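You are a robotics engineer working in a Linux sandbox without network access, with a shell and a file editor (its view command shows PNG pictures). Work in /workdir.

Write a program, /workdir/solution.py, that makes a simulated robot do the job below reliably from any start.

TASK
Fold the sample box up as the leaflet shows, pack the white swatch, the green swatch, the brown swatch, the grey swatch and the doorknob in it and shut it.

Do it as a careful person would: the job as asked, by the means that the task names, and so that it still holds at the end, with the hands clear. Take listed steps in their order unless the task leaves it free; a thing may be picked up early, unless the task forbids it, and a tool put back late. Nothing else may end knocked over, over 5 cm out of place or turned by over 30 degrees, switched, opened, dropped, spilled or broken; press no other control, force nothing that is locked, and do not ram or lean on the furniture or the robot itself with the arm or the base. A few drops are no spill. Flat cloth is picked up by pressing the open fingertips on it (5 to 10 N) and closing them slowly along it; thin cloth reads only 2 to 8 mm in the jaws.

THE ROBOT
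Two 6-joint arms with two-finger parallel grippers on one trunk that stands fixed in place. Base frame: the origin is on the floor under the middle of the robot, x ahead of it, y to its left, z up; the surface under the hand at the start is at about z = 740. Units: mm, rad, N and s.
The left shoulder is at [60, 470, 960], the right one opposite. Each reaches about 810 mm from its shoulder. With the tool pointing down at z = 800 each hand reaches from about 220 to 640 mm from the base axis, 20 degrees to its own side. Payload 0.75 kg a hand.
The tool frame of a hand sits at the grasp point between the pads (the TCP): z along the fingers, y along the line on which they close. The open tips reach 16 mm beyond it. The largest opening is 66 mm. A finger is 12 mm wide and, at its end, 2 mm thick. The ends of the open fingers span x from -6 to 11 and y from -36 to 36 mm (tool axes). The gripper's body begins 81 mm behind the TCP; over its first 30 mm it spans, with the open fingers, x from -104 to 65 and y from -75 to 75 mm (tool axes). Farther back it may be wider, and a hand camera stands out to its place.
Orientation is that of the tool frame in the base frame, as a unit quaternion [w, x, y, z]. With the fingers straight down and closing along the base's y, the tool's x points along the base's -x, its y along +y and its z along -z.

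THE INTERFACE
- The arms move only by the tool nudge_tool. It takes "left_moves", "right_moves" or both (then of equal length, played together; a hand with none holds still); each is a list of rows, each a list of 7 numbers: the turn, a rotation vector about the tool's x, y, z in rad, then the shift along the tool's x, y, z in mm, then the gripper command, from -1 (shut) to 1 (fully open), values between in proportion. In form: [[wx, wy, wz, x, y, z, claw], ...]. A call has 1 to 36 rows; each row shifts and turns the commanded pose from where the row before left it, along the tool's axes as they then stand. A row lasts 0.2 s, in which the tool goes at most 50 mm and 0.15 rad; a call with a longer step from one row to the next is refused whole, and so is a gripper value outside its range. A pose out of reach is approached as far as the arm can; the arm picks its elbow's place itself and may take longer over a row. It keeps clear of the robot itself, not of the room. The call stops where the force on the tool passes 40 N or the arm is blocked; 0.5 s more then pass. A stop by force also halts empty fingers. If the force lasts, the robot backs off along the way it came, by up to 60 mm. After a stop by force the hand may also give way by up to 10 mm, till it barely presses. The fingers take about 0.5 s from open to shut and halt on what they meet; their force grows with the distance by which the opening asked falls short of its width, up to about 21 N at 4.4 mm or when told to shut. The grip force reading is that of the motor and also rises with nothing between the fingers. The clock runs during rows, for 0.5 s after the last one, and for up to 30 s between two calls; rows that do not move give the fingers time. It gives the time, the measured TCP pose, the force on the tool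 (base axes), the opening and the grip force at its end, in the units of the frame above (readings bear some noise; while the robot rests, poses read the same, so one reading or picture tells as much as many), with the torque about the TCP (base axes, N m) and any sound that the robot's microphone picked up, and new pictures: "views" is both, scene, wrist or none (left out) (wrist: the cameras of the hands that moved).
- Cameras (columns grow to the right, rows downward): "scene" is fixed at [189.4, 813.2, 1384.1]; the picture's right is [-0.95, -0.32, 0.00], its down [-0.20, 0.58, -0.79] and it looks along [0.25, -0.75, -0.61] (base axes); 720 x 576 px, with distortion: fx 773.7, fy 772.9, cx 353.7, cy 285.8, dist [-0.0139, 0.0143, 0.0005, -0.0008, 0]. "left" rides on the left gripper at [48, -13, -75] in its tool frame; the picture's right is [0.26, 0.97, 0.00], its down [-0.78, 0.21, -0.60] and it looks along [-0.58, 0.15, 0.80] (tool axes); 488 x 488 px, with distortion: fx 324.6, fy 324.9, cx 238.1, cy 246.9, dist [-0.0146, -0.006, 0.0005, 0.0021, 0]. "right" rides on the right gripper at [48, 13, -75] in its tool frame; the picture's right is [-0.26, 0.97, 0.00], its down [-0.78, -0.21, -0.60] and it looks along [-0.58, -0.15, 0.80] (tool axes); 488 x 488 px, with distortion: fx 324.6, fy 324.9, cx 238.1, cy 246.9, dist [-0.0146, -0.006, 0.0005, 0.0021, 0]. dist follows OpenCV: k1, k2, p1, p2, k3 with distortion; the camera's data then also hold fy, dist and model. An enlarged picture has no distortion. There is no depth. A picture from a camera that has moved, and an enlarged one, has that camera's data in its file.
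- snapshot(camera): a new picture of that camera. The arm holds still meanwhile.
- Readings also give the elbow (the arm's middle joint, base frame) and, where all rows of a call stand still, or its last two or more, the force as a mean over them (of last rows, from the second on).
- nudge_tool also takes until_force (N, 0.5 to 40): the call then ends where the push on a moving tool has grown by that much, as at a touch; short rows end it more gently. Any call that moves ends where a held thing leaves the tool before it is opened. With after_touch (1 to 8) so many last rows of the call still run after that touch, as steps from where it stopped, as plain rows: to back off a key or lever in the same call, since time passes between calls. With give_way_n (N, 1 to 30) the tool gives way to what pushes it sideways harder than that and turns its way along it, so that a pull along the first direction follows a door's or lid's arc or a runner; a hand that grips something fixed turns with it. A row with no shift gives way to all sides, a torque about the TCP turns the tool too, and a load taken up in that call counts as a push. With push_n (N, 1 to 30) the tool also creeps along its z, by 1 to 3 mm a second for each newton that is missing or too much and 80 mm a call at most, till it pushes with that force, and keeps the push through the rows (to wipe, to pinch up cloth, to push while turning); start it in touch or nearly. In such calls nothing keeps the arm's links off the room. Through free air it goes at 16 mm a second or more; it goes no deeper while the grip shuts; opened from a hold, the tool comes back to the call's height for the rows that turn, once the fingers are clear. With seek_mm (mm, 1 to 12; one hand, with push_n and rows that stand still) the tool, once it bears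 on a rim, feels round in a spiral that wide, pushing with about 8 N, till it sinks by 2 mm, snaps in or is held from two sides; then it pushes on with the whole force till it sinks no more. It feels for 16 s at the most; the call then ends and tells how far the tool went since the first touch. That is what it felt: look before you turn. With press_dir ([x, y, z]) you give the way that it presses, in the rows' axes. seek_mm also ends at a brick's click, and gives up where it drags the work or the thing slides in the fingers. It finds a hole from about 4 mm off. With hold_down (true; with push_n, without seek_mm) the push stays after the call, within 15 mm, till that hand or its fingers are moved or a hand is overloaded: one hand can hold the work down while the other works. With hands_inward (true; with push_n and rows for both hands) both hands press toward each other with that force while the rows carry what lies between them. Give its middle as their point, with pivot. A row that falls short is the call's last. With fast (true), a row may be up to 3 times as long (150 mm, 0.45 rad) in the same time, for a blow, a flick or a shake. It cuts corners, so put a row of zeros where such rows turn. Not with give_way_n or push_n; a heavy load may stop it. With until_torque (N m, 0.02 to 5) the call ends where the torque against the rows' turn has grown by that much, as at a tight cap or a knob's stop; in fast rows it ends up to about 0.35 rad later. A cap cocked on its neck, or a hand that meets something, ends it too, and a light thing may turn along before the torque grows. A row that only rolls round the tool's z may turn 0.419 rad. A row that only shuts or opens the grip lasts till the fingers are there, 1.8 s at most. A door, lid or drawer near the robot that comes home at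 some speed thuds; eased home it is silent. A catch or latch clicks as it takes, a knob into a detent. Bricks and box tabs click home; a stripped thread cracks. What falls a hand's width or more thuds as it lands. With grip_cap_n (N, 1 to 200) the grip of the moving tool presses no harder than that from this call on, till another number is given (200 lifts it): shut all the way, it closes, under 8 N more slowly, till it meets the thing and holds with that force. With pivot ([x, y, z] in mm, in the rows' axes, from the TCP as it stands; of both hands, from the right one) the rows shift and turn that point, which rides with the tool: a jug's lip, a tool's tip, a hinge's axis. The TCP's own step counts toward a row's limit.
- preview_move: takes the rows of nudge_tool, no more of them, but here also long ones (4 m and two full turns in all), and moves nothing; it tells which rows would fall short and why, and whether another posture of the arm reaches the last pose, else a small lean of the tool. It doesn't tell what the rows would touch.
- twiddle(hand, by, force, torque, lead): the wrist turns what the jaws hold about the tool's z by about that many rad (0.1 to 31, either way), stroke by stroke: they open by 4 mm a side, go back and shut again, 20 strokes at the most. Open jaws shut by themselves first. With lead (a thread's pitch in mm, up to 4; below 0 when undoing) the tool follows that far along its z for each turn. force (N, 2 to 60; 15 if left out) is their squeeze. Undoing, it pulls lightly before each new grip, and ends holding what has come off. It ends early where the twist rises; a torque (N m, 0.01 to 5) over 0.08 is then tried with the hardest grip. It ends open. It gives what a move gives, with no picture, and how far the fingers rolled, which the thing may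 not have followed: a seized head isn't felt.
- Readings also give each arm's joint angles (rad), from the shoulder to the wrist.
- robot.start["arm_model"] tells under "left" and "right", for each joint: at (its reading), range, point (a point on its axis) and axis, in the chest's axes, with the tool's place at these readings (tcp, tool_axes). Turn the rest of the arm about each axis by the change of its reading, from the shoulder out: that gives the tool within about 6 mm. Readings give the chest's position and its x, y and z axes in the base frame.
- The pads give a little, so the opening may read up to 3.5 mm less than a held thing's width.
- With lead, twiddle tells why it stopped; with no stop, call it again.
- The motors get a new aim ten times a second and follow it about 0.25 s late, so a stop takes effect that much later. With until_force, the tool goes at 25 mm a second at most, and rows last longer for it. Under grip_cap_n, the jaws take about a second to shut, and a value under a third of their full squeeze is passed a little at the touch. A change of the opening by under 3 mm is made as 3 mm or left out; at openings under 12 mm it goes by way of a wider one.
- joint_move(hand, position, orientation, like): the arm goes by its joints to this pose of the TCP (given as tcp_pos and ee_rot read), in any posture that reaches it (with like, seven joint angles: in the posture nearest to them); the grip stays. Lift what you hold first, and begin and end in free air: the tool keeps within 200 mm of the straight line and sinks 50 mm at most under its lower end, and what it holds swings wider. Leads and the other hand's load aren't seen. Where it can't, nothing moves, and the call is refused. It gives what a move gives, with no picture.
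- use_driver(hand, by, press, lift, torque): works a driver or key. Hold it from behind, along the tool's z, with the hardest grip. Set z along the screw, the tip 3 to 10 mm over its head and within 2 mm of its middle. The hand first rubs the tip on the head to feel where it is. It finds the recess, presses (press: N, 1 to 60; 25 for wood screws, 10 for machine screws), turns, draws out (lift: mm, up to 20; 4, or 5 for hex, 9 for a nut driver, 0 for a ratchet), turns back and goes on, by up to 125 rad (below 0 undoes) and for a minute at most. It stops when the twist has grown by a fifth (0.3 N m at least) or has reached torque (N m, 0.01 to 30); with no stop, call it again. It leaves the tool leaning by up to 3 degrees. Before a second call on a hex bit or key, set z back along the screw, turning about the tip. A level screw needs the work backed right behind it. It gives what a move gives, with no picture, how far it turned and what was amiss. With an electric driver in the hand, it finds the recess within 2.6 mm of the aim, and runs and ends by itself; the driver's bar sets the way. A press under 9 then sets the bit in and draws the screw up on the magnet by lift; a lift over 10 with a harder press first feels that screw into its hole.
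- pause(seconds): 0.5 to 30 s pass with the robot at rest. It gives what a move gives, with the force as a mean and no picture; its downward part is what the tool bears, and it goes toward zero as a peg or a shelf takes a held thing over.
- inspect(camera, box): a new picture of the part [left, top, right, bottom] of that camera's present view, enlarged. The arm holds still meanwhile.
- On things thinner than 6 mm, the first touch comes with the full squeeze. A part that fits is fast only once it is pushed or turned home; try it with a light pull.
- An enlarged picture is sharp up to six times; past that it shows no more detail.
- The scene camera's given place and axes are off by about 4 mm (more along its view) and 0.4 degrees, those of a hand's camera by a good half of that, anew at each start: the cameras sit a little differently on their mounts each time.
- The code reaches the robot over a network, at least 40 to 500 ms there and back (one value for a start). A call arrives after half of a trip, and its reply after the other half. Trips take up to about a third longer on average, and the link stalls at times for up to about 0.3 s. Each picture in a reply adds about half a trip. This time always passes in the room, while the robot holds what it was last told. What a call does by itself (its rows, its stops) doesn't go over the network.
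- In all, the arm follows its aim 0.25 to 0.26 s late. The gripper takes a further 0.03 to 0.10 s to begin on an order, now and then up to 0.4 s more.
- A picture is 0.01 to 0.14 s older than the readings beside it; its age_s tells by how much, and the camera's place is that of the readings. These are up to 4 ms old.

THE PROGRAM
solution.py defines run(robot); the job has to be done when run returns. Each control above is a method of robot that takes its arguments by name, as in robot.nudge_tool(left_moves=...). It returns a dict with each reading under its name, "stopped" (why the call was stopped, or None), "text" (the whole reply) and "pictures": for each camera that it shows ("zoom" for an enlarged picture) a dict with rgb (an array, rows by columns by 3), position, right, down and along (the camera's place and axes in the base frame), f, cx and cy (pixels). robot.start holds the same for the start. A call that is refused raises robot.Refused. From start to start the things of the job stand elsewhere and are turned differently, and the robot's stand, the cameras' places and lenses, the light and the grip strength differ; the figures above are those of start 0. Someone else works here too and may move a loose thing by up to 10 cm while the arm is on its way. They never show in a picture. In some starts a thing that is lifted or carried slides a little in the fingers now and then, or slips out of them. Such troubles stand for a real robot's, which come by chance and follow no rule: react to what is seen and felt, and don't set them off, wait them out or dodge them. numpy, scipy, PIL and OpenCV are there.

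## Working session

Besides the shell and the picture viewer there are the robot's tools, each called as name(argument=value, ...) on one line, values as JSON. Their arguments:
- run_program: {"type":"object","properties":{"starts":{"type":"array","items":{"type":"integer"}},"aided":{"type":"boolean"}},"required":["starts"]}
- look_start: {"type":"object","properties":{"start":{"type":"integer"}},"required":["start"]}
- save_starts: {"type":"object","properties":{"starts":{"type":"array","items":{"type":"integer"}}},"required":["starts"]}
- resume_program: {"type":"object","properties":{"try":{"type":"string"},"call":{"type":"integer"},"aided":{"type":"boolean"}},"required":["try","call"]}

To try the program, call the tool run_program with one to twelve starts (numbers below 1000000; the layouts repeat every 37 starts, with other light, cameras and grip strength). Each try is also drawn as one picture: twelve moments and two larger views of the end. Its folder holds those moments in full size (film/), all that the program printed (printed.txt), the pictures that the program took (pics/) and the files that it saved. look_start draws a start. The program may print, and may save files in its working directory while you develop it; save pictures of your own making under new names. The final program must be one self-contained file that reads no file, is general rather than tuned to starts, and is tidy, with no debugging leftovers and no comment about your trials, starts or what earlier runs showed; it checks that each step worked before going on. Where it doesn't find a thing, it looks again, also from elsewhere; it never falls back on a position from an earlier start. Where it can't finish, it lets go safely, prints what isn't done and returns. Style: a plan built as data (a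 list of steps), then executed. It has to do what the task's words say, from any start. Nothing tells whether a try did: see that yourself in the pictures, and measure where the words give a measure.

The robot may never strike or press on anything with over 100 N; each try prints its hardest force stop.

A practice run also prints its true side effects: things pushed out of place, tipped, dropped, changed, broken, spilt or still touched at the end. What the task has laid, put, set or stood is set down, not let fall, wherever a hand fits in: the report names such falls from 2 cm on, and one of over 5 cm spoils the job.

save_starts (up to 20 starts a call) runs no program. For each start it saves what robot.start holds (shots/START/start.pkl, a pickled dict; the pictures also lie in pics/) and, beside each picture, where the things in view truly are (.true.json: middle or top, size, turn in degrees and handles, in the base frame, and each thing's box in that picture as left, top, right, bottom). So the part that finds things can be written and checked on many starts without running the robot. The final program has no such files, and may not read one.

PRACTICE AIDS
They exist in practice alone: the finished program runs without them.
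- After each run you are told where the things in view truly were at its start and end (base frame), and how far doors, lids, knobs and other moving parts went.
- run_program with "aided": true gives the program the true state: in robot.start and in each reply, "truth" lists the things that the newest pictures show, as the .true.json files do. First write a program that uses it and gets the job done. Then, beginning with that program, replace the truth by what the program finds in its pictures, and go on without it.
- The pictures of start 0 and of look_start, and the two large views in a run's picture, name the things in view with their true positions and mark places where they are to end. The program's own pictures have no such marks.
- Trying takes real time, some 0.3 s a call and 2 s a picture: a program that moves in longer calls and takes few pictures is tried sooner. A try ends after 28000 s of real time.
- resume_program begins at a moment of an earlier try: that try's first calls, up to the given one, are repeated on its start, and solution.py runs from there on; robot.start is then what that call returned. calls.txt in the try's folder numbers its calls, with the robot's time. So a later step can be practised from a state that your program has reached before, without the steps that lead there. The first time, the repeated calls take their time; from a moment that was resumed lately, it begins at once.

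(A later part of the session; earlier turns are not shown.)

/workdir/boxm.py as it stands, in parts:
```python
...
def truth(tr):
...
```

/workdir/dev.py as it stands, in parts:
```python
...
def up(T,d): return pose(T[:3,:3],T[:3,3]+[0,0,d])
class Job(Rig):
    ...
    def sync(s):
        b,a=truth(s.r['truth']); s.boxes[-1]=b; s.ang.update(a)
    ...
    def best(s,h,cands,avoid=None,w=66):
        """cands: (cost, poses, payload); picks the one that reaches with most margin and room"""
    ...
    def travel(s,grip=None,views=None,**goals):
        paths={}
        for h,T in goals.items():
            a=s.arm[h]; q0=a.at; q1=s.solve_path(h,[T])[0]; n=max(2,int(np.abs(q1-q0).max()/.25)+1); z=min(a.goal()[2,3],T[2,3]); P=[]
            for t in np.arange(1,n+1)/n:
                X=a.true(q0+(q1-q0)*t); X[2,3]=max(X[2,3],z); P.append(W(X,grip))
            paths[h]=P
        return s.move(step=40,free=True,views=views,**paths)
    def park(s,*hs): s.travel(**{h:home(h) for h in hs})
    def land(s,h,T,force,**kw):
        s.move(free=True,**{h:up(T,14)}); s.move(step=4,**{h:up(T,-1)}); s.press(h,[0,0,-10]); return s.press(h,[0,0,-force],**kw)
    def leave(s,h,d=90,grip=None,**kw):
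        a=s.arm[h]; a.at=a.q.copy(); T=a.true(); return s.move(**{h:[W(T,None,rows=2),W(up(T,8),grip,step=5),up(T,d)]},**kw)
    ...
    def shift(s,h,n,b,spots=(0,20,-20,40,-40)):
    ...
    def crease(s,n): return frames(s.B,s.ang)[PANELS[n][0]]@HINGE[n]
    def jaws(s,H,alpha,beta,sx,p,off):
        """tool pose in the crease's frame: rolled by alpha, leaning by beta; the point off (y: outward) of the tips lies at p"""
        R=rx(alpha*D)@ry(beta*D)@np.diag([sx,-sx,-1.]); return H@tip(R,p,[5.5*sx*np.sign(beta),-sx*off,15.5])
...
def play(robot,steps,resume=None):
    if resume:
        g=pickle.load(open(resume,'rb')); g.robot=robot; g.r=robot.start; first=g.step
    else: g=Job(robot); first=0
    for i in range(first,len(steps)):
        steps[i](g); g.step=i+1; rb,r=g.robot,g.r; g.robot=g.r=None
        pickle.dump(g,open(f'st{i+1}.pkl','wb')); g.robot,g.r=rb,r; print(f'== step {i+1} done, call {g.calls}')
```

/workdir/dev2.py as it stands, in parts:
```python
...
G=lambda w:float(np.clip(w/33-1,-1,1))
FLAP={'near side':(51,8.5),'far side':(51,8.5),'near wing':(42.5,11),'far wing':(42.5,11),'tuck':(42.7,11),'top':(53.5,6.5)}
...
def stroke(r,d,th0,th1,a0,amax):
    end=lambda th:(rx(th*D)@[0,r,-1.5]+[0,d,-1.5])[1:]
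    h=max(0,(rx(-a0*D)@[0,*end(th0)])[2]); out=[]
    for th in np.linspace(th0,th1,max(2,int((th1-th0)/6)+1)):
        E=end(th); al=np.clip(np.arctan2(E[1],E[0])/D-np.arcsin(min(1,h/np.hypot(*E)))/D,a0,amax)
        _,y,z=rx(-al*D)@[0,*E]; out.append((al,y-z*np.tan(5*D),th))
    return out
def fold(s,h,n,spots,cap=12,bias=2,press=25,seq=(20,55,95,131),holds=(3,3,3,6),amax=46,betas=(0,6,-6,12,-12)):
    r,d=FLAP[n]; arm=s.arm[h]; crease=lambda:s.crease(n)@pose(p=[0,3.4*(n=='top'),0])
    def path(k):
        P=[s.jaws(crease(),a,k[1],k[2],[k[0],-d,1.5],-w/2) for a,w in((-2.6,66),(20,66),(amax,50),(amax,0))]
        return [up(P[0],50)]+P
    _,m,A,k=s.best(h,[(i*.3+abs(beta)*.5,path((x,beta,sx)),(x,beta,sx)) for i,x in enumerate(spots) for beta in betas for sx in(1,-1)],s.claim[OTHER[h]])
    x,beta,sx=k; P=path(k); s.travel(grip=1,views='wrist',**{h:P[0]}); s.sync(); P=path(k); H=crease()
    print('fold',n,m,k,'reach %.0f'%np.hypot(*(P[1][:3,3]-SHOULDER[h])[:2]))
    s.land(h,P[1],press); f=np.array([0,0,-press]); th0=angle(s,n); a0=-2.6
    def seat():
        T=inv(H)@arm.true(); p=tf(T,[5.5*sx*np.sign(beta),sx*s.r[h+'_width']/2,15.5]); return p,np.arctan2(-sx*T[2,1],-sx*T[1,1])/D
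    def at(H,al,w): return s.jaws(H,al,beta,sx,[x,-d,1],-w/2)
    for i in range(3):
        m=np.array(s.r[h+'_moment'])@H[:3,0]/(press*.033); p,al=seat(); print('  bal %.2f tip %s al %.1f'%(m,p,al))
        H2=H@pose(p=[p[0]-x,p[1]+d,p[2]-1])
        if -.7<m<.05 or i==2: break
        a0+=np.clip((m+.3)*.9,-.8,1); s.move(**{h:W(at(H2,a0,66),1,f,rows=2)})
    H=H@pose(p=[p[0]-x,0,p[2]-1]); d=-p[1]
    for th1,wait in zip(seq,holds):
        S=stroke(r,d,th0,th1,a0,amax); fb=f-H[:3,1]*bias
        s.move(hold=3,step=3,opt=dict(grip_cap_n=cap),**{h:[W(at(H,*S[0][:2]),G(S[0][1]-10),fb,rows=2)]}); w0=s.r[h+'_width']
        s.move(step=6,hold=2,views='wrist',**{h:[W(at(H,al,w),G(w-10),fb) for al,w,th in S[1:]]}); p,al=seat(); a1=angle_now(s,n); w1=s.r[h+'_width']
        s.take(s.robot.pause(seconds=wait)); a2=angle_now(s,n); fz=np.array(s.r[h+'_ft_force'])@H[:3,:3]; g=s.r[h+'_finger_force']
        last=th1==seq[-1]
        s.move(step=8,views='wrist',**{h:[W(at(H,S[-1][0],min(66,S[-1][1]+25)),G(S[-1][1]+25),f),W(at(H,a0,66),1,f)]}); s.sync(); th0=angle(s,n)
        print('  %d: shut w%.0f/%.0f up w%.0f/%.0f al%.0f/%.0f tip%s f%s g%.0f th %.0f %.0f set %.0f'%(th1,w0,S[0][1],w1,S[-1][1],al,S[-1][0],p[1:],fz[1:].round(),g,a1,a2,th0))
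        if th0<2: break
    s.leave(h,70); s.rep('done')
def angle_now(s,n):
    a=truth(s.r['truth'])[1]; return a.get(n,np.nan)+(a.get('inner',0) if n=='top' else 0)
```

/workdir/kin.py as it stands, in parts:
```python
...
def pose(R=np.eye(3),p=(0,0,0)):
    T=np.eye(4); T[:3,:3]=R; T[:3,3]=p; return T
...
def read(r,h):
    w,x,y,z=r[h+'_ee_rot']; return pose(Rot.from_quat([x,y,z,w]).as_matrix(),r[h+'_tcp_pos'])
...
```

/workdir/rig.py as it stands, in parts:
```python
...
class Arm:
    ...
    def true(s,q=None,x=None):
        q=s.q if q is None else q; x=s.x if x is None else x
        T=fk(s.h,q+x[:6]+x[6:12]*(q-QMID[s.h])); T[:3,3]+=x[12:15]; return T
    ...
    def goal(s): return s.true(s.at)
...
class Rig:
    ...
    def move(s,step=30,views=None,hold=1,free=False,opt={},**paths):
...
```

resume_program(try="015_start0", call=11, aided=true)

```text
start 0: the program ran to its end; ended at 366 s after 123 calls; force stops 1, the hardest at 46 N; side effects: none; picture: runs/022_start0/film.png
truly, at the start (base frame, mm): sample box middle [403.0, 48.0, 741.0], turned 162.0 degrees; white swatch middle [587.0, 275.0, 749.0], turned 50.0 degrees; sample box inside top [402.0, 47.0, 743.0], turned 162.0 degrees; green swatch middle [374.0, 354.0, 749.0], turned -99.0 degrees; brown swatch middle [550.0, 411.0, 749.0], turned 48.0 degrees; grey swatch middle [320.0, -428.0, 749.0], turned -66.0 degrees; doorknob middle [465.0, -490.0, 751.0], turned -36.0 degrees; sample box back wall middle [367.0, -63.0, 741.0], turned to -0.0 degrees (shut 90.0, open 0.0); sample box right front ear middle [313.0, 200.0, 741.0], turned to -0.0 degrees (shut 90.0, open 0.0); sample box lid middle [333.0, -170.0, 741.0], turned to 0.0 degrees (shut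 90.0, open 0.0); sample box right side middle [277.0, 89.0, 741.0], turned to 0.0 degrees (shut 90.0, open 0.0); sample box right back ear middle [241.0, -23.0, 741.0], turned to 0.0 degrees (shut 90.0, open 0.0); sample box right lid wing middle [216.0, -136.0, 741.0], turned to 0.0 degrees (shut 90.0, open 0.0); sample box front wall middle [439.0, 160.0, 741.0], turned to -0.0 degrees (shut 90.0, open 0.0); sample box wall top middle [447.0, 187.0, 741.0], turned to -0.0 degrees (shut 90.0, open 0.0); sample box inner wall middle [456.0, 214.0, 741.0], turned to -0.0 degrees (shut 90.0, open 0.0)
truly, at the end (base frame, mm): sample box middle [345.0, 69.0, 742.0], turned -180.0 degrees; white swatch middle [587.0, 275.0, 749.0], turned 50.0 degrees; green swatch middle [374.0, 354.0, 749.0], turned -99.0 degrees; brown swatch middle [550.0, 411.0, 749.0], turned 48.0 degrees; grey swatch middle [320.0, -428.0, 749.0], turned -66.0 degrees; doorknob middle [465.0, -490.0, 751.0], turned -36.0 degrees; sample box lid flap middle [345.0, -252.0, 762.0], turned to 75.4 degrees (shut 90.0, open 0.0); sample box inner wall middle [345.0, 243.0, 742.0], turned to -0.4 degrees (shut 90.0, open 0.0); sample box right front ear middle [233.0, 186.0, 766.0], turned to -0.1 degrees (shut 90.0, open 0.0); sample box wall top middle [345.0, 215.0, 742.0], turned to 0.6 degrees (shut 90.0, open 0.0); sample box front wall middle [345.0, 186.0, 742.0], turned to 0.0 degrees (shut 90.0, open 0.0); sample box lid middle [345.0, -160.0, 741.0], turned to 0.0 degrees (shut 90.0, open 0.0); sample box right lid wing middle [223.0, -164.0, 743.0], turned to 4.2 degrees (shut 90.0, open 0.0); sample box left front ear middle [477.0, 187.0, 742.0], turned to 0.3 degrees (shut 90.0, open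 0.0); sample box left lid wing middle [467.0, -164.0, 742.0], turned to 1.0 degrees (shut 90.0, open 0.0); sample box right side middle [233.0, 69.0, 767.0], turned to 77.1 degrees (shut 90.0, open 0.0)
truly, parts that move: sample box back wall turns from 90 (shut) to 0 (open) degrees: -0 at the start, -0.5 to -0 on the way, -0 at the end; sample box right front ear turns from 90 (shut) to 0 (open) degrees: -0 at the start, -0.1 to -0 on the way, -0.1 at the end; sample box lid turns from 90 (shut) to 0 (open) degrees: 0 at the start, 0 to 0.2 on the way, 0 at the end; sample box right side turns from 90 (shut) to 0 (open) degrees: 0 at the start, 0 to 134.2 on the way, 77.1 at the end; sample box right back ear turns from 90 (shut) to 0 (open) degrees: 0 at the start, -0.1 to 0 on the way, -0.1 at the end; sample box right lid wing turns from 90 (shut) to 0 (open) degrees: 0 at the start, 0 to 18.7 on the way, 4.2 at the end; sample box front wall turns from 90 (shut) to 0 (open) degrees: -0 at the start, -0 to 0.2 on the way, 0 at the end; sample box wall top turns from 90 (shut) to 0 (open) degrees: -0 at the start, -0 to 10.3 on the way, 0.6 at the end
10, -9, 60) (-15, 0, 1) reach 404
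  bal -0.92 tip [-15.3  -5.3  -0.7] al -2.3
  bal 0.51 tip [-15.5  -4.8  -0.5] al -2.7
  bal -1.04 tip [-15.3  -4.8  -0.7] al -2.3
  20: shut w57/58 up w57/58 al16/15 tip[-4.9  0.9] f[10. 26.] g11 th 20 21 set 0
done box[395, 52, 742] y0 t0 T=1 nS=78
== step 4 done, call 52
fold near wing (18, -10, 60) (-240, 0, -1) reach 352
  bal 0.52 tip [-239.2  -10.3    4.1] al -2.5
  bal -1.21 tip [-239.1  -10.3    4. ] al -2.1
  bal 0.87 tip [-239.2  -10.3    4.1] al -2.4
STOP stopped in row 2 (right hand): the force on the tool passed its limit at 46 N (the readings are from after the
  20: shut w50/53 up w49/52 al13/13 tip[-6.7  1.3] f[10. 27.] g11 th 19 19 set 5
  55: shut w43/52 up w38/48 al37/38 tip[-7.6  2.1] f[11. 20.] g0 th 4 4 set 4
  95: shut w41/52 up w22/33 al45/46 tip[-8.1  1.9] f[12. 21.] g0 th 5 5 set 5
  131: shut w41/52 up w0/8 al45/46 tip[-8.3  1.9] f[11. 21.] g0 th 3 3 set 4
done box[417, 52, 742] y-1 t0 nW=4 nS=78 T=1
== step 5 done, call 78
fold tuck (16, -9, 60) (20, 0, 1) reach 377
  bal 0.69 tip [ 20.9 -11.5   3.7] al -2.6
  bal -0.94 tip [ 20.8 -11.7   3.3] al -1.9
  bal -0.80 tip [ 20.8 -11.8   3.3] al -2.3
  20: shut w53/55 up w52/54 al12/13 tip[-11.4   1.7] f[ 9. 26.] g10 th 19 19 set 6
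  55: shut w50/54 up w42/49 al37/37 tip[-4.2  2.8] f[12. 27.] g7 th 49 47 set 23
  95: shut w39/50 up w36/34 al45/46 tip[-8.  3.] f[15. 30.] g11 th 70 70 set 38
  131: shut w32/43 up w2/9 al45/46 tip[-10.    2.2] f[10. 26.] g13 th 129 129 set 76
done box[420, 59, 742] y-1 t0 LF=76 nW=4 T=1
== step 6 done, call 102
shift (34, -11, 60)
pinched [-111.    0.   23.] w2 f[-1  1  4] box[420, 59, 741] y-1 t0 nS=78 T=1 nW=4
moved [-181.    7.   26.] w2 f[ 5 -9 -5] box[350, 69, 743] y0 t1 nS=77 T=1 nW=4 LF=76
shifted box[350, 69, 742] y0 t0 nS=77 T=1 LF=76 nW=4
== step 7 done, call 108
fold far side (17, -9, 60) (-70, 0, -1) reach 536
  bal -0.98 tip [-70.2 -10.8  -1.8] al -2.7
  bal 0.44 tip [-70.1 -10.7  -1.9] al -2.7
  bal -0.69 tip [-70.1 -10.9  -1.8] al -2.4
  20: shut w62/62 up w53/61 al13/14 tip[-10.3   1.9] f[ 5. 15.] g0 th 0 0 set 0
done box[346, 69, 742] y1 t0 T=1 LF=76 nS=77
== step 8 done, call 120
fold far wing (21, -9, 60) (240, 0, -1) reach 511
  bal 0.51 tip [241.9  -9.6   3.6] al -2.6
  bal -0.70 tip [241.9  -9.9   3.6] al -2.3
  bal 0.27 tip [241.8  -9.6   3.6] al -2.6
  20: shut w54/52 up w40/51 al12/13 tip[-9.8  1.4] f[ 3. 14.] g0 th 1 1 set 1
done box[345, 69, 742] y0 t0 fW=1 LF=75 nW=4
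== step 9 done, call 134
```

```bash
cd /workdir; head -22 runs/022_start0/printed.txt; ls runs/022_start0/pics | tr '\n' ' '; sed -n 28,80p runs/022_start0/calls.txt | cut -c1-110
```

```text
fold near side (2, -9, 60) (40, 0, 1) reach 413
  bal -0.80 tip [40.  -7.3 -0.3] al -2.4
  bal 0.69 tip [40.2 -6.5  0.4] al -3.1
  bal -0.99 tip [40.3 -6.8 -0.4] al -2.0
  20: shut w57/58 up w56/57 al15/15 tip[-6.4  1. ] f[10. 25.] g10 th 19 19 set 5
  55: shut w56/57 up w50/54 al43/42 tip[-3.   1.3] f[17. 30.] g11 th 54 54 set 28
  95: shut w43/50 up w22/35 al45/46 tip[-4.2  1.2] f[10. 26.] g0 th 107 107 set 61
  131: shut w18/28 up w2/6 al46/46 tip[-6.3  0.8] f[ 5. 28.] g13 th 134 134 set 79
done box[407, 46, 742] y-17 t0 nS=79
== step 2 done, call 35
shift (32, 15, 60)
pinched [-110.    1.   23.] w2 f[ 1 -2  3] box[407, 46, 742] y-17 t0 nS=79
moved [-119.  -28.   25.] w2 f[-5  8  2] box[395, 52, 743] y0 t0 nS=78 B=-0
shifted box[395, 52, 742] y0 t0 nS=78
== step 3 done, call 40
fold top (10, -9, 60) (-15, 0, 1) reach 404
  bal -0.92 tip [-15.3  -5.3  -0.7] al -2.3
  bal 0.51 tip [-15.5  -4.8  -0.5] al -2.7
  bal -1.04 tip [-15.3  -4.8  -0.7] al -2.3
  20: shut w57/58 up w57/58 al16/15 tip[-4.9  0.9] f[10. 26.] g11 th 20 21 set 0
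done box[395, 52, 742] y0 t0 T=1 nS=78
== step 4 done, call 52
018_left.json 018_left.png 028_left.json 028_left.png 031_left.json 031_left.png 034_left.json 034_left.png 037_left.json 037_left.png 040_left.json 040_left.png 043_left.json 043_left.png 046_left.json 046_left.png 050_left.json 050_left.png 053_left.json 053_left.png 058_left.json 058_left.png 059_left.json 059_left.png 069_left.json 069_left.png 072_left.json 072_left.png 077_right.json 077_right.png 086_right.json 086_right.png 089_right.json 089_right.png 091_right.json 091_right.png 094_right.json 094_right.png 096_right.json 096_right.png 099_right.json 099_right.png 101_right.json 101_right.png 104_right.json 104_right.png 107_right.json 107_right.png 116_right.json 116_right.png 118_right.json 118_right.png 120_right.json 120_right.png 123_right.json 123_right.png 125_right.json 125_right.png 128_right.json 128_right.png 130_right.json 130_right.png 133_right.json 133_right.png 136_left.json 136_left.png 141_left.json 141_left.png 142_left.json 142_left.png 151_left.json 151_left.png 153_left.json 153_left.png 157_right.json 157_right.png 165_right.json 165_right.png 168_right.json 168_right.png 28 79.0 s nudge_tool
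29 82.7 s pause
30 86.2 s nudge_tool
31 88.9 s nudge_tool
32 94.7 s nudge_tool
33 101.4 s pause
34 104.9 s nudge_tool
35 107.3 s nudge_tool
36 108.7 s nudge_tool
37 110.8 s nudge_tool
38 112.7 s nudge_tool
39 114.7 s nudge_tool
40 116.6 s nudge_tool
41 121.6 s nudge_tool
42 122.9 s nudge_tool
43 124.6 s nudge_tool
44 126.0 s nudge_tool
45 127.5 s nudge_tool
46 128.7 s nudge_tool
47 130.0 s nudge_tool
48 131.7 s nudge_tool
49 133.9 s nudge_tool
50 137.7 s pause
51 139.5 s nudge_tool
52 141.8 s nudge_tool
53 149.7 s nudge_tool
54 151.2 s nudge_tool
55 155.2 s nudge_tool
56 156.6 s nudge_tool
57 158.2 s nudge_tool
58 159.7 s nudge_tool
59 161.1 s nudge_tool
60 162.4 s nudge_tool
61 163.7 s nudge_tool
62 165.5 s nudge_tool
63 167.8 s nudge_tool
64 171.5 s pause
65 172.4 s nudge_tool
66 175.7 s nudge_tool
67 180.0 s nudge_tool
68 183.7 s pause
69 186.8 s nudge_tool
70 188.8 s nudge_tool
71 194.8 s nudge_tool
72 198.5 s pause
73 202.1 s nudge_tool
74 204.5 s nudge_tool
75 211.8 s nudge_tool
76 218.6 s pause
77 222.0 s nudge_tool
78 224.3 s nudge_tool
79 228.3 s nudge_tool
80 229.6 s nudge_tool
```

View /workdir/runs/022_start0/film.png

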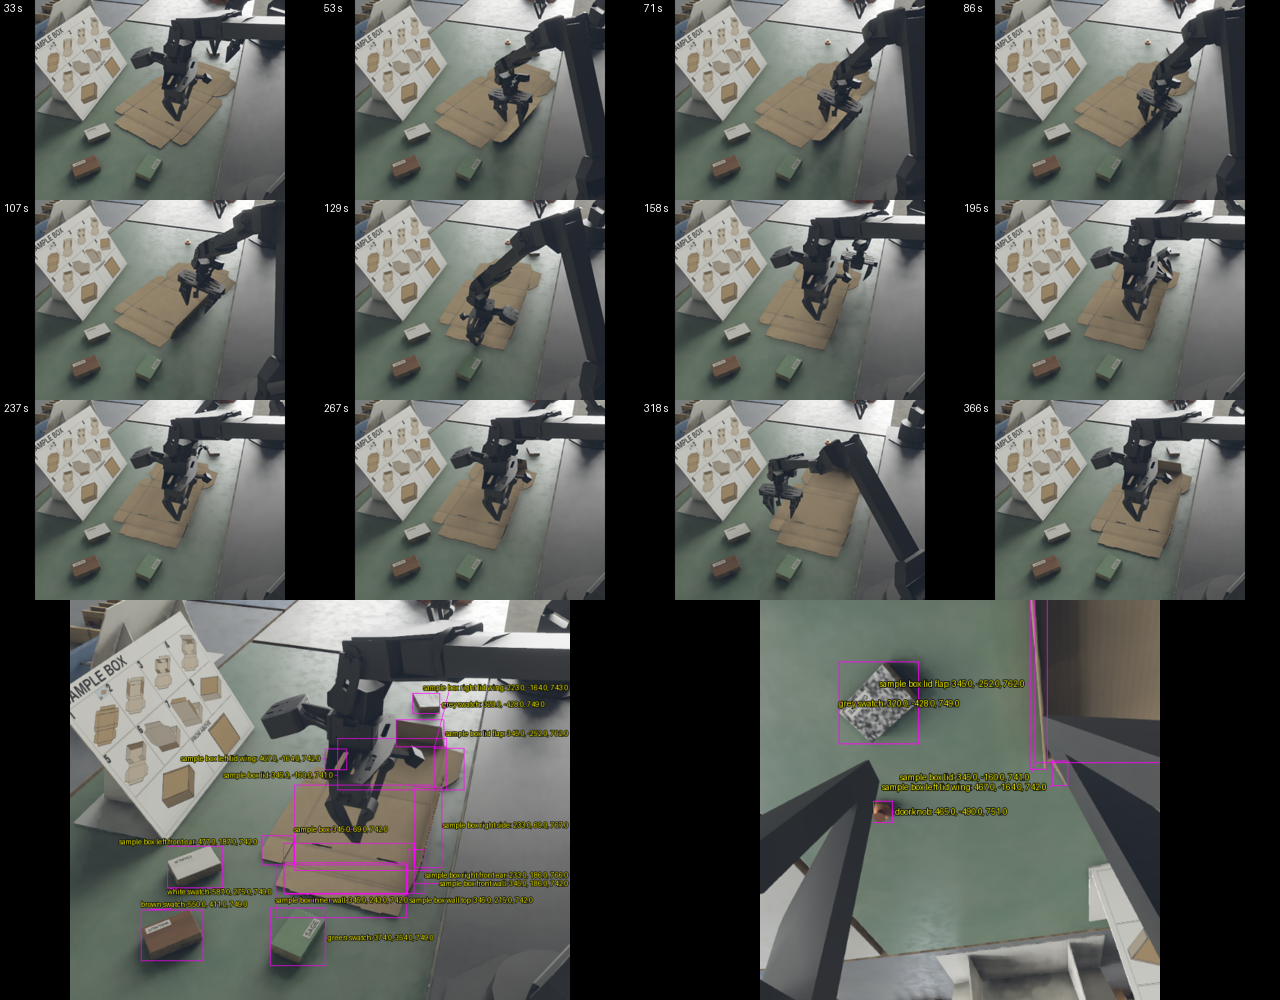

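```bash
cd /workdir
cat >> dev2.py <<'EOF'
def probe(s,h,n,spots,trials):
    r,d=FLAP[n]; arm=s.arm[h]; crease=lambda:s.crease(n)@pose(p=[0,3.4*(n=='top'),0])
    def path(k):
        P=[s.jaws(crease(),a,k[1],k[2],[k[0],-d,1.5],-w/2) for a,w in((-2.6,66),(20,66),(46,50),(46,0))]
        return [up(P[0],30)]+P
    _,m,A,k=s.best(h,[(i*.3,path((x,0,sx)),(x,0,sx)) for i,x in enumerate(spots) for sx in(1,-1)],None); x,beta,sx=k
    s.travel(grip=1,views='wrist',**{h:up(path(k)[0],30)})
    for cap,bias,press in trials:
        s.sync(); d=FLAP[n][1]; P=path(k); H=crease(); s.land(h,P[1],press); f=np.array([0,0,-press])
        def seat():
            T=inv(H)@arm.true(); p=tf(T,[0,sx*s.r[h+'_width']/2,15.5]); return p,np.arctan2(-sx*T[2,1],-sx*T[1,1])/D
        def at(H,al,w): return s.jaws(H,al,beta,sx,[x,-d,1],-w/2)
        def say(t): p,al=seat(); print('  %s w%.1f g%.0f al%.1f tip%s f%s m%.2f th%.1f box%s'%(t,s.r[h+'_width'],s.r[h+'_finger_force'],al,p[1:],(np.array(s.r[h+'_ft_force'])@H[:3,:3]).round(),np.array(s.r[h+'_moment'])@H[:3,0],angle_now(s,n),truth(s.r['truth'])[0][:2]))
        print(cap,bias,press); say('land'); p,al=seat(); H=H@pose(p=[p[0]-x,0,p[2]-1]); d=-p[1]; fb=f-H[:3,1]*bias
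        S=stroke(r,d,0,13,-2.6,46)
        s.move(hold=3,step=3,opt=dict(grip_cap_n=cap),**{h:[W(at(H,*S[0][:2]),G(S[0][1]-10),fb,rows=2)]}); say('shut')
        for al,w,th in S[1:]: s.move(step=6,**{h:W(at(H,al,w),G(w-10),fb)}); say('up')
        s.move(step=8,**{h:[W(at(H,S[-1][0],66),1,f)]}); s.leave(h,20)
EOF
cat > solution.py <<'EOF'
import sys; sys.path.insert(0,'/workdir')
from dev2 import *
def run(robot):
    play(robot,[0]*7+[lambda g:probe(g,'left','far side',[-70],[(12,2,25),(12,8,25),(12,14,25),(18,8,28),(8,8,20)])],'/workdir/runs/022_start0/st7.pkl')
EOF
```

```text
(no output)
```

resume_program(try="022_start0", call=108, aided=true)

```text
start 0: the program ran to its end; ended at 380 s after 46 calls; force stops 1, the hardest at 46 N; side effects: none; picture: runs/023_start0/film.png
truly, at the start (base frame, mm): sample box middle [403.0, 48.0, 741.0], turned 162.0 degrees; white swatch middle [587.0, 275.0, 749.0], turned 50.0 degrees; sample box inside top [402.0, 47.0, 743.0], turned 162.0 degrees; green swatch middle [374.0, 354.0, 749.0], turned -99.0 degrees; brown swatch middle [550.0, 411.0, 749.0], turned 48.0 degrees; grey swatch middle [320.0, -428.0, 749.0], turned -66.0 degrees; doorknob middle [465.0, -490.0, 751.0], turned -36.0 degrees; sample box back wall middle [367.0, -63.0, 741.0], turned to -0.0 degrees (shut 90.0, open 0.0); sample box right front ear middle [313.0, 200.0, 741.0], turned to -0.0 degrees (shut 90.0, open 0.0); sample box lid middle [333.0, -170.0, 741.0], turned to 0.0 degrees (shut 90.0, open 0.0); sample box right side middle [277.0, 89.0, 741.0], turned to 0.0 degrees (shut 90.0, open 0.0); sample box right back ear middle [241.0, -23.0, 741.0], turned to 0.0 degrees (shut 90.0, open 0.0);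 sample box right lid wing middle [216.0, -136.0, 741.0], turned to 0.0 degrees (shut 90.0, open 0.0); sample box front wall middle [439.0, 160.0, 741.0], turned to -0.0 degrees (shut 90.0, open 0.0); sample box wall top middle [447.0, 187.0, 741.0], turned to -0.0 degrees (shut 90.0, open 0.0); sample box inner wall middle [456.0, 214.0, 741.0], turned to -0.0 degrees (shut 90.0, open 0.0)
truly, at the end (base frame, mm): sample box middle [308.0, 58.0, 742.0], turned -173.0 degrees; white swatch middle [587.0, 275.0, 749.0], turned 50.0 degrees; sample box inside top [308.0, 56.0, 743.0], turned -173.0 degrees; green swatch middle [374.0, 354.0, 749.0], turned -99.0 degrees; brown swatch middle [550.0, 411.0, 749.0], turned 48.0 degrees; grey swatch middle [320.0, -428.0, 749.0], turned -66.0 degrees; doorknob middle [465.0, -490.0, 751.0], turned -36.0 degrees; sample box left front ear middle [424.0, 191.0, 742.0], turned to 0.5 degrees (shut 90.0, open 0.0); sample box left side middle [439.0, 75.0, 742.0], turned to 0.2 degrees (shut 90.0, open 0.0); sample box front wall middle [293.0, 175.0, 742.0], turned to 0.0 degrees (shut 90.0, open 0.0); sample box wall top middle [289.0, 203.0, 742.0], turned to 0.6 degrees (shut 90.0, open 0.0); sample box inner wall middle [286.0, 231.0, 742.0], turned to -0.4 degrees (shut 90.0, open 0.0); sample box left back ear middle [453.0, -41.0, 742.0], turned to 0.1 degrees (shut 90.0, open 0.0); sample box back wall middle [322.0, -58.0, 741.0], turned to -0.0 degrees (shut 90.0, open 0.0); sample box lid flap middle [348.0, -260.0, 762.0], turned to 75.4 degrees (shut 90.0, open 0.0); sample box right front ear middle [182.0, 161.0, 766.0], turned to 0.6 degrees (shut 90.0, open 0.0)
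truly, parts that move: sample box back wall turns from 90 (shut) to 0 (open) degrees: -0 at the start, -0.5 to -0 on the way, -0 at the end; sample box right front ear turns from 90 (shut) to 0 (open) degrees: -0 at the start, -0.1 to 0.6 on the way, 0.6 at the end; sample box lid turns from 90 (shut) to 0 (open) degrees: 0 at the start, 0 to 0.2 on the way, 0 at the end; sample box right side turns from 90 (shut) to 0 (open) degrees: 0 at the start, 0 to 134.2 on the way, 77.1 at the end; sample box right back ear turns from 90 (shut) to 0 (open) degrees: 0 at the start, -0.1 to 0 on the way, -0.1 at the end; sample box right lid wing turns from 90 (shut) to 0 (open) degrees: 0 at the start, 0 to 18.7 on the way, 4.2 at the end; sample box front wall turns from 90 (shut) to 0 (open) degrees: -0 at the start, -0 to 0.2 on the way, 0 at the end; sample box wall top turns from 90 (shut) to 0 (open) degrees: -0 at the start, -0 to 10.3 on the way, 0.6 at the end
12 2 25
  land w66.0 g0 al-2.5 tip[-9.7 -2. ] f[ 6.  9. 28.] m-1.07 th0.0 box[350.  69.]
  shut w60.5 g13 al-2.4 tip[-9.4  1.4] f[ 6. 12. 14.] m-0.54 th0.6 box[351.  69.]
  up w60.3 g12 al2.4 tip[-9.3  1.8] f[ 6. 11. 13.] m-0.58 th6.5 box[351.  69.]
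  up w50.1 g0 al7.3 tip[-9.   1.8] f[ 5.  6. 17.] m-0.47 th0.5 box[349.  69.]
12 8 25
  land w65.1 g0 al-3.0 tip[-10.   -1.6] f[-3. -5. 27.] m0.98 th0.5 box[348.  68.]
  shut w55.9 g10 al-3.0 tip[-9.3  0.9] f[ 5. 13. 14.] m0.07 th0.2 box[345.  68.]
  up w54.3 g7 al1.5 tip[-11.    1.5] f[ 4. 11. 16.] m-0.54 th4.8 box[342.  68.]
  up w54.1 g6 al7.1 tip[-11.4   1.6] f[ 5. 12. 15.] m-0.58 th11.0 box[342.  68.]
12 14 25
  land w65.5 g0 al-2.6 tip[-9.  -1.6] f[ 7.  7. 27.] m-0.85 th0.0 box[339.  67.]
  shut w52.4 g5 al-3.3 tip[-9.7  1.3] f[ 2. 13. 15.] m0.71 th0.0 box[332.  65.]
  up w51.1 g2 al0.7 tip[-15.7   1.3] f[ 4. 12. 18.] m-0.57 th4.0 box[326.  64.]
  up w50.8 g2 al6.3 tip[-15.5   1.7] f[ 3. 12. 19.] m-0.59 th9.6 box[326.  64.]
18 8 28
  land w66.0 g0 al-2.6 tip[-8.7 -1.5] f[ 6.  5. 30.] m-0.97 th0.0 box[323.  63.]
  shut w52.9 g6 al-3.1 tip[-7.7  1.5] f[ 3.  9. 17.] m-0.05 th0.0 box[319.  62.]
  up w52.9 g6 al2.0 tip[-8.4  1.7] f[ 6. 12. 17.] m-0.54 th5.4 box[318.  61.]
  up w52.7 g6 al7.2 tip[-8.5  1.7] f[ 6. 11. 17.] m-0.63 th11.0 box[318.  61.]
8 8 20
  land w65.8 g0 al-2.6 tip[-8.1 -1.5] f[-3. -3. 23.] m-0.36 th0.1 box[316.  61.]
  shut w58.7 g8 al-2.8 tip[-7.7  1.3] f[ 6. 14. 19.] m-0.56 th0.2 box[316.  61.]
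  up w56.8 g7 al1.8 tip[-9.8  1.6] f[ 6. 11. 12.] m-0.50 th5.3 box[313.  60.]
  up w48.3 g0 al7.2 tip[-11.2   1.5] f[ 2.  6. 14.] m-0.37 th0.2 box[311.  60.]
== step 8 done, call 154
```

```bash
cd /workdir; cat >> dev2.py <<'EOF'
def probe2(s,h,n,x,sx,trials):
    r,d=FLAP[n]; arm=s.arm[h]; crease=lambda:s.crease(n)@pose(p=[0,3.4*(n=='top'),0])
    first=lambda a:s.jaws(crease(),a,0,sx,[x,-FLAP[n][1],1.5],-33)
    if arm.goal()[2,3]<850: s.leave(h,120)
    s.travel(grip=1,views='wrist',**{h:up(first(-2.6),120)}); print(n,h,'sx',sx)
    for cap,bias,press,a0,over in trials:
        s.sync(); b0=s.boxes[-1][:2]; H=crease(); s.land(h,first(a0),press); f=np.array([0,0,-press]); out=[]
        def seat():
            T=inv(H)@arm.true(); p=tf(T,[0,sx*s.r[h+'_width']/2,15.5]); return p,np.arctan2(-sx*T[2,1],-sx*T[1,1])/D
        def at(H,al,w): return s.jaws(H,al,0,sx,[x,-d,1],-w/2)
        def say(): p,al=seat(); out.append('w%.1f g%.0f al%.1f z%.1f th%.1f'%(s.r[h+'_width'],s.r[h+'_finger_force'],al,p[2],angle_now(s,n)))
        p,al=seat(); H=H@pose(p=[p[0]-x,0,p[2]-1]); d=-p[1]; fb=f-H[:3,1]*bias
        S=stroke(r,d,0,13,-2.6,46); g=G(S[0][1]-over)
        s.move(hold=3,step=3,opt=dict(grip_cap_n=cap),**{h:[W(at(H,a0,S[0][1]),g,fb,rows=2)]}); say()
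        s.move(step=6,**{h:[W(at(H,al,w),g,fb) for al,w,th in S[1:]]}); say()
        s.move(step=8,**{h:[W(at(H,S[-1][0],66),1,f)]}); s.leave(h,20)
        print((cap,bias,press,a0,over),'d%.1f'%d,' | '.join(out),truth(s.r['truth'])[0][:2]-b0)
EOF
cat > solution.py <<'EOF'
import sys; sys.path.insert(0,'/workdir')
from dev2 import *
T=[(12,2,25,-2.6,10),(6,2,25,-2.6,10),(12,2,25,-3.4,10),(200,2,25,-2.6,10),(8,2,25,-3.4,4)]
def run(robot):
    play(robot,[0]*7+[lambda g:(probe2(g,'left','far side',-60,1,T),probe2(g,'left','far side',-60,-1,T))],'/workdir/runs/022_start0/st7.pkl')
EOF
```

```text
(no output)
```

resume_program(try="022_start0", call=108, aided=true)

```text
start 0: the program ran to its end; ended at 457 s after 85 calls; force stops 0; side effects: none; picture: runs/024_start0/film.png
truly, at the start (base frame, mm): sample box middle [403.0, 48.0, 741.0], turned 162.0 degrees; white swatch middle [587.0, 275.0, 749.0], turned 50.0 degrees; sample box inside top [402.0, 47.0, 743.0], turned 162.0 degrees; green swatch middle [374.0, 354.0, 749.0], turned -99.0 degrees; brown swatch middle [550.0, 411.0, 749.0], turned 48.0 degrees; grey swatch middle [320.0, -428.0, 749.0], turned -66.0 degrees; doorknob middle [465.0, -490.0, 751.0], turned -36.0 degrees; sample box back wall middle [367.0, -63.0, 741.0], turned to -0.0 degrees (shut 90.0, open 0.0); sample box right front ear middle [313.0, 200.0, 741.0], turned to -0.0 degrees (shut 90.0, open 0.0); sample box lid middle [333.0, -170.0, 741.0], turned to 0.0 degrees (shut 90.0, open 0.0); sample box right side middle [277.0, 89.0, 741.0], turned to 0.0 degrees (shut 90.0, open 0.0); sample box right back ear middle [241.0, -23.0, 741.0], turned to 0.0 degrees (shut 90.0, open 0.0); sample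 box right lid wing middle [216.0, -136.0, 741.0], turned to 0.0 degrees (shut 90.0, open 0.0); sample box front wall middle [439.0, 160.0, 741.0], turned to -0.0 degrees (shut 90.0, open 0.0); sample box wall top middle [447.0, 187.0, 741.0], turned to -0.0 degrees (shut 90.0, open 0.0); sample box inner wall middle [456.0, 214.0, 741.0], turned to -0.0 degrees (shut 90.0, open 0.0)
truly, at the end (base frame, mm): sample box middle [313.0, 65.0, 742.0], turned -172.0 degrees; white swatch middle [587.0, 275.0, 749.0], turned 50.0 degrees; sample box inside top [314.0, 63.0, 743.0], turned -172.0 degrees; green swatch middle [374.0, 354.0, 749.0], turned -99.0 degrees; brown swatch middle [550.0, 411.0, 749.0], turned 48.0 degrees; grey swatch middle [320.0, -428.0, 749.0], turned -66.0 degrees; doorknob middle [465.0, -490.0, 751.0], turned -36.0 degrees; sample box left front ear middle [427.0, 201.0, 742.0], turned to 0.3 degrees (shut 90.0, open 0.0); sample box left side middle [444.0, 85.0, 742.0], turned to 0.5 degrees (shut 90.0, open 0.0); sample box front wall middle [296.0, 181.0, 742.0], turned to 0.0 degrees (shut 90.0, open 0.0); sample box wall top middle [292.0, 210.0, 742.0], turned to 0.5 degrees (shut 90.0, open 0.0); sample box inner wall middle [288.0, 238.0, 742.0], turned to -0.4 degrees (shut 90.0, open 0.0); sample box left back ear middle [461.0, -31.0, 742.0], turned to 0.1 degrees (shut 90.0, open 0.0); sample box back wall middle [331.0, -51.0, 742.0], turned to 0.0 degrees (shut 90.0, open 0.0); sample box lid flap middle [361.0, -252.0, 762.0], turned to 75.4 degrees (shut 90.0, open 0.0); sample box right front ear middle [185.0, 165.0, 766.0], turned to -0.1 degrees (shut 90.0, open 0.0)
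truly, parts that move: sample box back wall turns from 90 (shut) to 0 (open) degrees: -0 at the start, -0.1 to -0 on the way, 0 at the end; sample box right front ear turns from 90 (shut) to 0 (open) degrees: -0 at the start, -0.1 to -0 on the way, -0.1 at the end; sample box lid turns from 90 (shut) to 0 (open) degrees: 0 at the start, 0 to 0.1 on the way, 0.1 at the end; sample box right side turns from 90 (shut) to 0 (open) degrees: 0 at the start, 0 to 77.1 on the way, 77 at the end; sample box right back ear turns from 90 (shut) to 0 (open) degrees: 0 at the start, -0.1 to 0 on the way, -0.1 at the end; sample box right lid wing turns from 90 (shut) to 0 (open) degrees: 0 at the start, 0 to 4.2 on the way, 4.2 at the end; sample box front wall turns from 90 (shut) to 0 (open) degrees: -0 at the start, -0 to 0.1 on the way, 0 at the end; sample box wall top turns from 90 (shut) to 0 (open) degrees: -0 at the start, -0 to 0.6 on the way, 0.5 at the end
far side left sx 1
(12, 2, 25, -2.6, 10) d8.8 w59.1 g13 al-2.4 z0.9 th0.5 | w55.0 g12 al7.7 z1.5 th10.8 [-2.  0.]
(6, 2, 25, -2.6, 10) d9.2 w60.5 g6 al-2.7 z1.1 th0.2 | w59.6 g4 al7.8 z1.8 th11.5 [-2.  0.]
(12, 2, 25, -3.4, 10) d7.4 w53.4 g7 al-3.2 z1.1 th0.0 | w52.0 g5 al7.8 z1.4 th11.0 [-5. -1.]
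(200, 2, 25, -2.6, 10) d7.3 w53.6 g10 al-2.3 z1.0 th0.8 | w52.2 g7 al8.1 z1.5 th11.5 [-5. -1.]
(8, 2, 25, -3.4, 4) d7.5 w56.8 g4 al-3.0 z1.0 th0.0 | w56.1 g3 al8.0 z1.6 th11.1 [-2.  0.]
far side left sx -1
(12, 2, 25, -2.6, 10) d9.1 w59.3 g13 al-2.6 z0.8 th0.4 | w49.5 g0 al7.4 z1.3 th0.8 [-4.  0.]
(6, 2, 25, -2.6, 10) d8.9 w59.3 g4 al-2.8 z1.0 th0.8 | w58.7 g5 al7.8 z1.8 th13.2 [-1.  0.]
(12, 2, 25, -3.4, 10) d7.6 w51.5 g6 al-3.2 z0.6 th0.0 | w50.6 g4 al8.1 z1.3 th11.0 [-6. -1.]
(200, 2, 25, -2.6, 10) d7.5 w55.2 g12 al-2.5 z0.8 th0.5 | w48.1 g0 al7.9 z1.3 th0.0 [-7. -1.]
(8, 2, 25, -3.4, 4) d8.9 w56.6 g1 al-2.9 z0.4 th0.0 | w54.7 g0 al7.8 z1.0 th0.5 [-3.  0.]
== step 8 done, call 193
```

```bash
cd /workdir; python3 - <<'EOF'
s=open('dev2.py').read()
s=s.replace("def fold(s,h,n,spots,cap=12,bias=2,press=25,seq=(20,55,95,131),holds=(3,3,3,6),amax=46,betas=(0,6,-6,12,-12)):","def fold(s,h,n,spots,caps=(7,7,7,9),bias=2,press=27,seq=(25,60,100,131),holds=(2,2,2,6),amax=46,betas=(0,6,-6,12,-12)):")
a=s.index("    for i in range(3):\n        m=np.array"); b=s.index("    H=H@pose(p=[p[0]-x,0,p[2]-1]); d=-p[1]\n")
s=s[:a]+"    p,al=seat(); print('  tip %s al %.1f'%(p,al))\n"+s[b:]
s=s.replace("for th1,wait in zip(seq,holds):","for th1,wait,cap in zip(seq,holds,caps):")
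s=s.replace("set %.0f'%(th1,w0,S[0][1],w1,S[-1][1],al,S[-1][0],p[1:],fz[1:].round(),g,a1,a2,th0))","set %.0f box %s'%(th1,w0,S[0][1],w1,S[-1][1],al,S[-1][0],p[1:],fz[1:].round(),g,a1,a2,th0,tf(inv(H)@s.crease(n),[x,0,0])[1].round()))")
open('dev2.py','w').write(s)
EOF
cat > solution.py <<'EOF'
import sys; sys.path.insert(0,'/workdir')
from dev2 import *
def run(robot):
    play(robot,[0,0,
      lambda g:g.shift('left','near side',np.array([420,55,0.])),
      lambda g:fold(g,'left','top',[0,-15,15],seq=(48,90,131),holds=(3,3,6)),
      lambda g:(g.park('left'),fold(g,'right','near wing',[-240,-260,-220])),
      lambda g:fold(g,'right','tuck',[0,-20,20]),
      lambda g:(g.park('right'),g.shift('left','near side',np.array([350,70,0.]))),
      lambda g:fold(g,'left','far side',[-30,-50,-70]),
      lambda g:(g.park('left'),fold(g,'right','far wing',[240,260,220]),g.park('right')),
      ],'/workdir/runs/022_start0/st2.pkl')
EOF
```

```text
(no output)
```

resume_program(try="022_start0", call=35, aided=true)

```text
start 0: the program ran to its end; ended at 431 s after 109 calls; force stops 3, the hardest at 46 N; side effects: none; picture: runs/025_start0/film.png
truly, at the start (base frame, mm): sample box middle [403.0, 48.0, 741.0], turned 162.0 degrees; white swatch middle [587.0, 275.0, 749.0], turned 50.0 degrees; sample box inside top [402.0, 47.0, 743.0], turned 162.0 degrees; green swatch middle [374.0, 354.0, 749.0], turned -99.0 degrees; brown swatch middle [550.0, 411.0, 749.0], turned 48.0 degrees; grey swatch middle [320.0, -428.0, 749.0], turned -66.0 degrees; doorknob middle [465.0, -490.0, 751.0], turned -36.0 degrees; sample box back wall middle [367.0, -63.0, 741.0], turned to -0.0 degrees (shut 90.0, open 0.0); sample box right front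 ear middle [313.0, 200.0, 741.0], turned to -0.0 degrees (shut 90.0, open 0.0); sample box lid middle [333.0, -170.0, 741.0], turned to 0.0 degrees (shut 90.0, open 0.0); sample box right side middle [277.0, 89.0, 741.0], turned to 0.0 degrees (shut 90.0, open 0.0); sample box right back ear middle [241.0, -23.0, 741.0], turned to 0.0 degrees (shut 90.0, open 0.0); sample box right lid wing middle [216.0, -136.0, 741.0], turned to 0.0 degrees (shut 90.0, open 0.0); sample box front wall middle [439.0, 160.0, 741.0], turned to -0.0 degrees (shut 90.0, open 0.0); sample box wall top middle [447.0, 187.0, 741.0], turned to -0.0 degrees (shut 90.0, open 0.0); sample box inner wall middle [456.0, 214.0, 741.0], turned to -0.0 degrees (shut 90.0, open 0.0)
truly, at the end (base frame, mm): sample box middle [346.0, 70.0, 742.0], turned -180.0 degrees; white swatch middle [587.0, 275.0, 749.0], turned 50.0 degrees; green swatch middle [374.0, 354.0, 749.0], turned -99.0 degrees; brown swatch middle [550.0, 411.0, 749.0], turned 48.0 degrees; grey swatch middle [320.0, -428.0, 749.0], turned -66.0 degrees; doorknob middle [465.0, -490.0, 751.0], turned -36.0 degrees; sample box lid flap middle [346.0, -256.0, 760.0], turned to 62.3 degrees (shut 90.0, open 0.0); sample box inner wall middle [345.0, 241.0, 754.0], turned to 20.8 degrees (shut 90.0, open 0.0); sample box right front ear middle [233.0, 187.0, 766.0], turned to -0.1 degrees (shut 90.0, open 0.0); sample box wall top middle [345.0, 216.0, 742.0], turned to 6.8 degrees (shut 90.0, open 0.0); sample box front wall middle [345.0, 187.0, 742.0], turned to 0.3 degrees (shut 90.0, open 0.0); sample box lid middle [346.0, -160.0, 741.0], turned to 0.0 degrees (shut 90.0, open 0.0); sample box right lid wing middle [224.0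, -163.0, 743.0], turned to 5.6 degrees (shut 90.0, open 0.0); sample box left front ear middle [462.0, 187.0, 765.0], turned to -0.0 degrees (shut 90.0, open 0.0); sample box left lid wing middle [468.0, -163.0, 742.0], turned to 0.1 degrees (shut 90.0, open 0.0); sample box right side middle [233.0, 69.0, 767.0], turned to 77.3 degrees (shut 90.0, open 0.0)
truly, parts that move: sample box back wall turns from 90 (shut) to 0 (open) degrees: -0 at the start, -0.4 to 0.1 on the way, -0 at the end; sample box right front ear turns from 90 (shut) to 0 (open) degrees: -0 at the start, -0.1 to -0 on the way, -0.1 at the end; sample box lid turns from 90 (shut) to 0 (open) degrees: 0 at the start, 0 to 0.2 on the way, 0 at the end; sample box right side turns from 90 (shut) to 0 (open) degrees: 0 at the start, 0 to 134.2 on the way, 77.3 at the end; sample box right back ear turns from 90 (shut) to 0 (open) degrees: 0 at the start, -0.1 to 0 on the way, -0.1 at the end; sample box right lid wing turns from 90 (shut) to 0 (open) degrees: 0 at the start, 0 to 23.8 on the way, 5.6 at the end; sample box front wall turns from 90 (shut) to 0 (open) degrees: -0 at the start, -2.5 to 0.6 on the way, 0.3 at the end; sample box wall top turns from 90 (shut) to 0 (open) degrees: -0 at the start, -0 to 22.9 on the way, 6.8 at the end
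s are from after the
  131: shut w55/56 up w48/4 al46/46 tip[-6.2  2.5] f[-5.  1.] g6 th 64 62 set 25 box -13.0
done box[420, 43, 742] y0 t0 I=21 T=6 F=-1 nS=78
== step 4 done, call 58
fold near wing (15, -9, 60) (-240, 0, 1) reach 360
  tip [-241.4   -9.5    3. ] al -2.3
STOP stopped in row 2 (right hand): the force on the tool passed its limit at 46 N (the readings are from after the
  25: shut w51/52 up w50/51 al17/17 tip[-9.6  1.7] f[10. 27.] g5 th 24 24 set 8 box -0.0
  60: shut w43/51 up w35/46 al40/41 tip[-5.9  2.1] f[12. 23.] g0 th 6 6 set 6 box -9.0
  100: shut w43/52 up w16/29 al44/46 tip[-8.6  2.1] f[ 8. 21.] g0 th 6 6 set 6 box -12.0
  131: shut w41/52 up w0/8 al45/46 tip[-7.6  1.9] f[11. 25.] g0 th 5 5 set 6 box -15.0
done box[438, 44, 742] y-1 t0 nW=6 nS=78 I=21
== step 5 done, call 82
fold tuck (14, -9, 60) (20, 0, 1) reach 395
  tip [ 19.  -11.3   3.9] al -3.1
  25: shut w48/54 up w47/53 al17/17 tip[-8.1  0.7] f[ 5. 27.] g6 th 22 22 set 7 box -3.0
  60: shut w48/53 up w44/48 al39/40 tip[-9.9  1.5] f[11. 29.] g5 th 55 55 set 28 box -4.0
STOP stopped in row 24 (right hand): the held thing left the tool; the commanded pose is now the measured one
  100: shut w40/47 up w21/31 al45/46 tip[-11.2   1.2] f[2. 2.] g0 th 106 105 set 58 box -7.0
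  131: shut w19/30 up w3/-3 al25/26 tip[-13.1   1.1] f[ 1. 10.] g9 th 109 109 set 62 box -11.0
done box[443, 55, 742] y-1 t0 LF=62 nW=6 I=21 T=7
== step 6 done, call 104
shift (32, -10, 60)
pinched [-111.    2.   25.] w2 f[-2  6  3] box[443, 57, 742] y-1 t0 nS=78 T=7 I=21 nW=6
moved [-203.   10.   27.] w2 f[ 4 -9 -5] box[351, 69, 743] y0 t0 nS=77 T=7 I=21 nW=6 LF=62
shifted box[351, 69, 742] y0 t0 nS=77 T=7 I=21 LF=62 nW=6
== step 7 done, call 110
fold far side (17, -9, 60) (-70, 0, -1) reach 537
  tip [-69.2  -9.3  -1.8] al -2.7
  25: shut w61/60 up w48/59 al18/18 tip[-9.9  2. ] f[ 2. 18.] g0 th 2 2 set 2 box -0.0
  60: shut w60/60 up w49/55 al46/46 tip[-3.7  2.5] f[ 6. 24.] g6 th 52 52 set 26 box -3.0
  100: shut w46/53 up w41/34 al46/46 tip[-5.5  2.7] f[ 6. 28.] g6 th 76 77 set 42 box -5.0
  131: shut w34/44 up w18/8 al46/46 tip[-8.1  2.1] f[ 0. 30.] g7 th 111 117 set 67 box -5.0
done box[346, 70, 742] y0 t0 fS=67 T=7 I=21 LF=62 nS=77
== step 8 done, call 132
fold far wing (21, -9, 60) (240, 0, 1) reach 510
  tip [240.4 -10.3   4. ] al -2.5
  25: shut w54/53 up w41/52 al16/17 tip[-11.1   1. ] f[ 3. 16.] g0 th 0 0 set 0 box -1.0
done box[346, 70, 742] y0 t0 LF=62 I=21 fS=67 nW=6 T=7
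== step 9 done, call 144
```

```bash
cd /workdir; head -14 runs/025_start0/printed.txt; ls runs/025_start0/pics | grep png | tr '\n' ' '
```

```text
shift (32, 33, 60)
pinched [-111.    2.   26.] w2 f[ 3 -3  0] box[408, 46, 742] y-17 t0 nS=79
moved [-97. -21.  25.] w2 f[-7  7  2] box[420, 52, 742] y-1 t0 nS=78
shifted box[420, 52, 742] y-1 t0 nS=78
== step 3 done, call 40
fold top (7, -9, 60) (-15, 0, 1) reach 425
  tip [-15.4  -4.8  -1. ] al -2.4
STOP stopped in row 2 (left hand): the force on the tool passed its limit at 41 N (the readings are from after the 
  48: shut w58/58 up w54/56 al41/42 tip[-5.   1.4] f[13. 32.] g6 th 50 50 set 17 box -3.0
  90: shut w44/54 up w29/39 al45/46 tip[-6.8  0.9] f[10. 23.] g0 th 12 12 set 12 box -5.0
STOP stopped in row 22 (left hand): the force on the tool passed its limit at 40 N (the readings are from after the
  131: shut w55/56 up w48/4 al46/46 tip[-6.2  2.5] f[-5.  1.] g6 th 64 62 set 25 box -13.0
done box[420, 43, 742] y0 t0 I=21 T=6 F=-1 nS=78
== step 4 done, call 58
054_left.png 059_left.png 060_left.png 068_left.png 071_left.png 074_left.png 077_left.png 079_left.png 082_left.png 088_right.png 095_right.png 097_right.png 100_right.png 102_right.png 105_right.png 107_right.png 110_right.png 113_right.png 115_right.png 122_right.png 124_right.png 127_right.png 129_right.png 131_right.png 134_right.png 136_right.png 139_right.png 142_left.png 147_left.png 148_left.png 154_left.png 156_left.png 159_left.png 161_left.png 163_left.png 166_left.png 168_left.png 171_left.png 174_right.png 181_right.png 183_right.png 
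```

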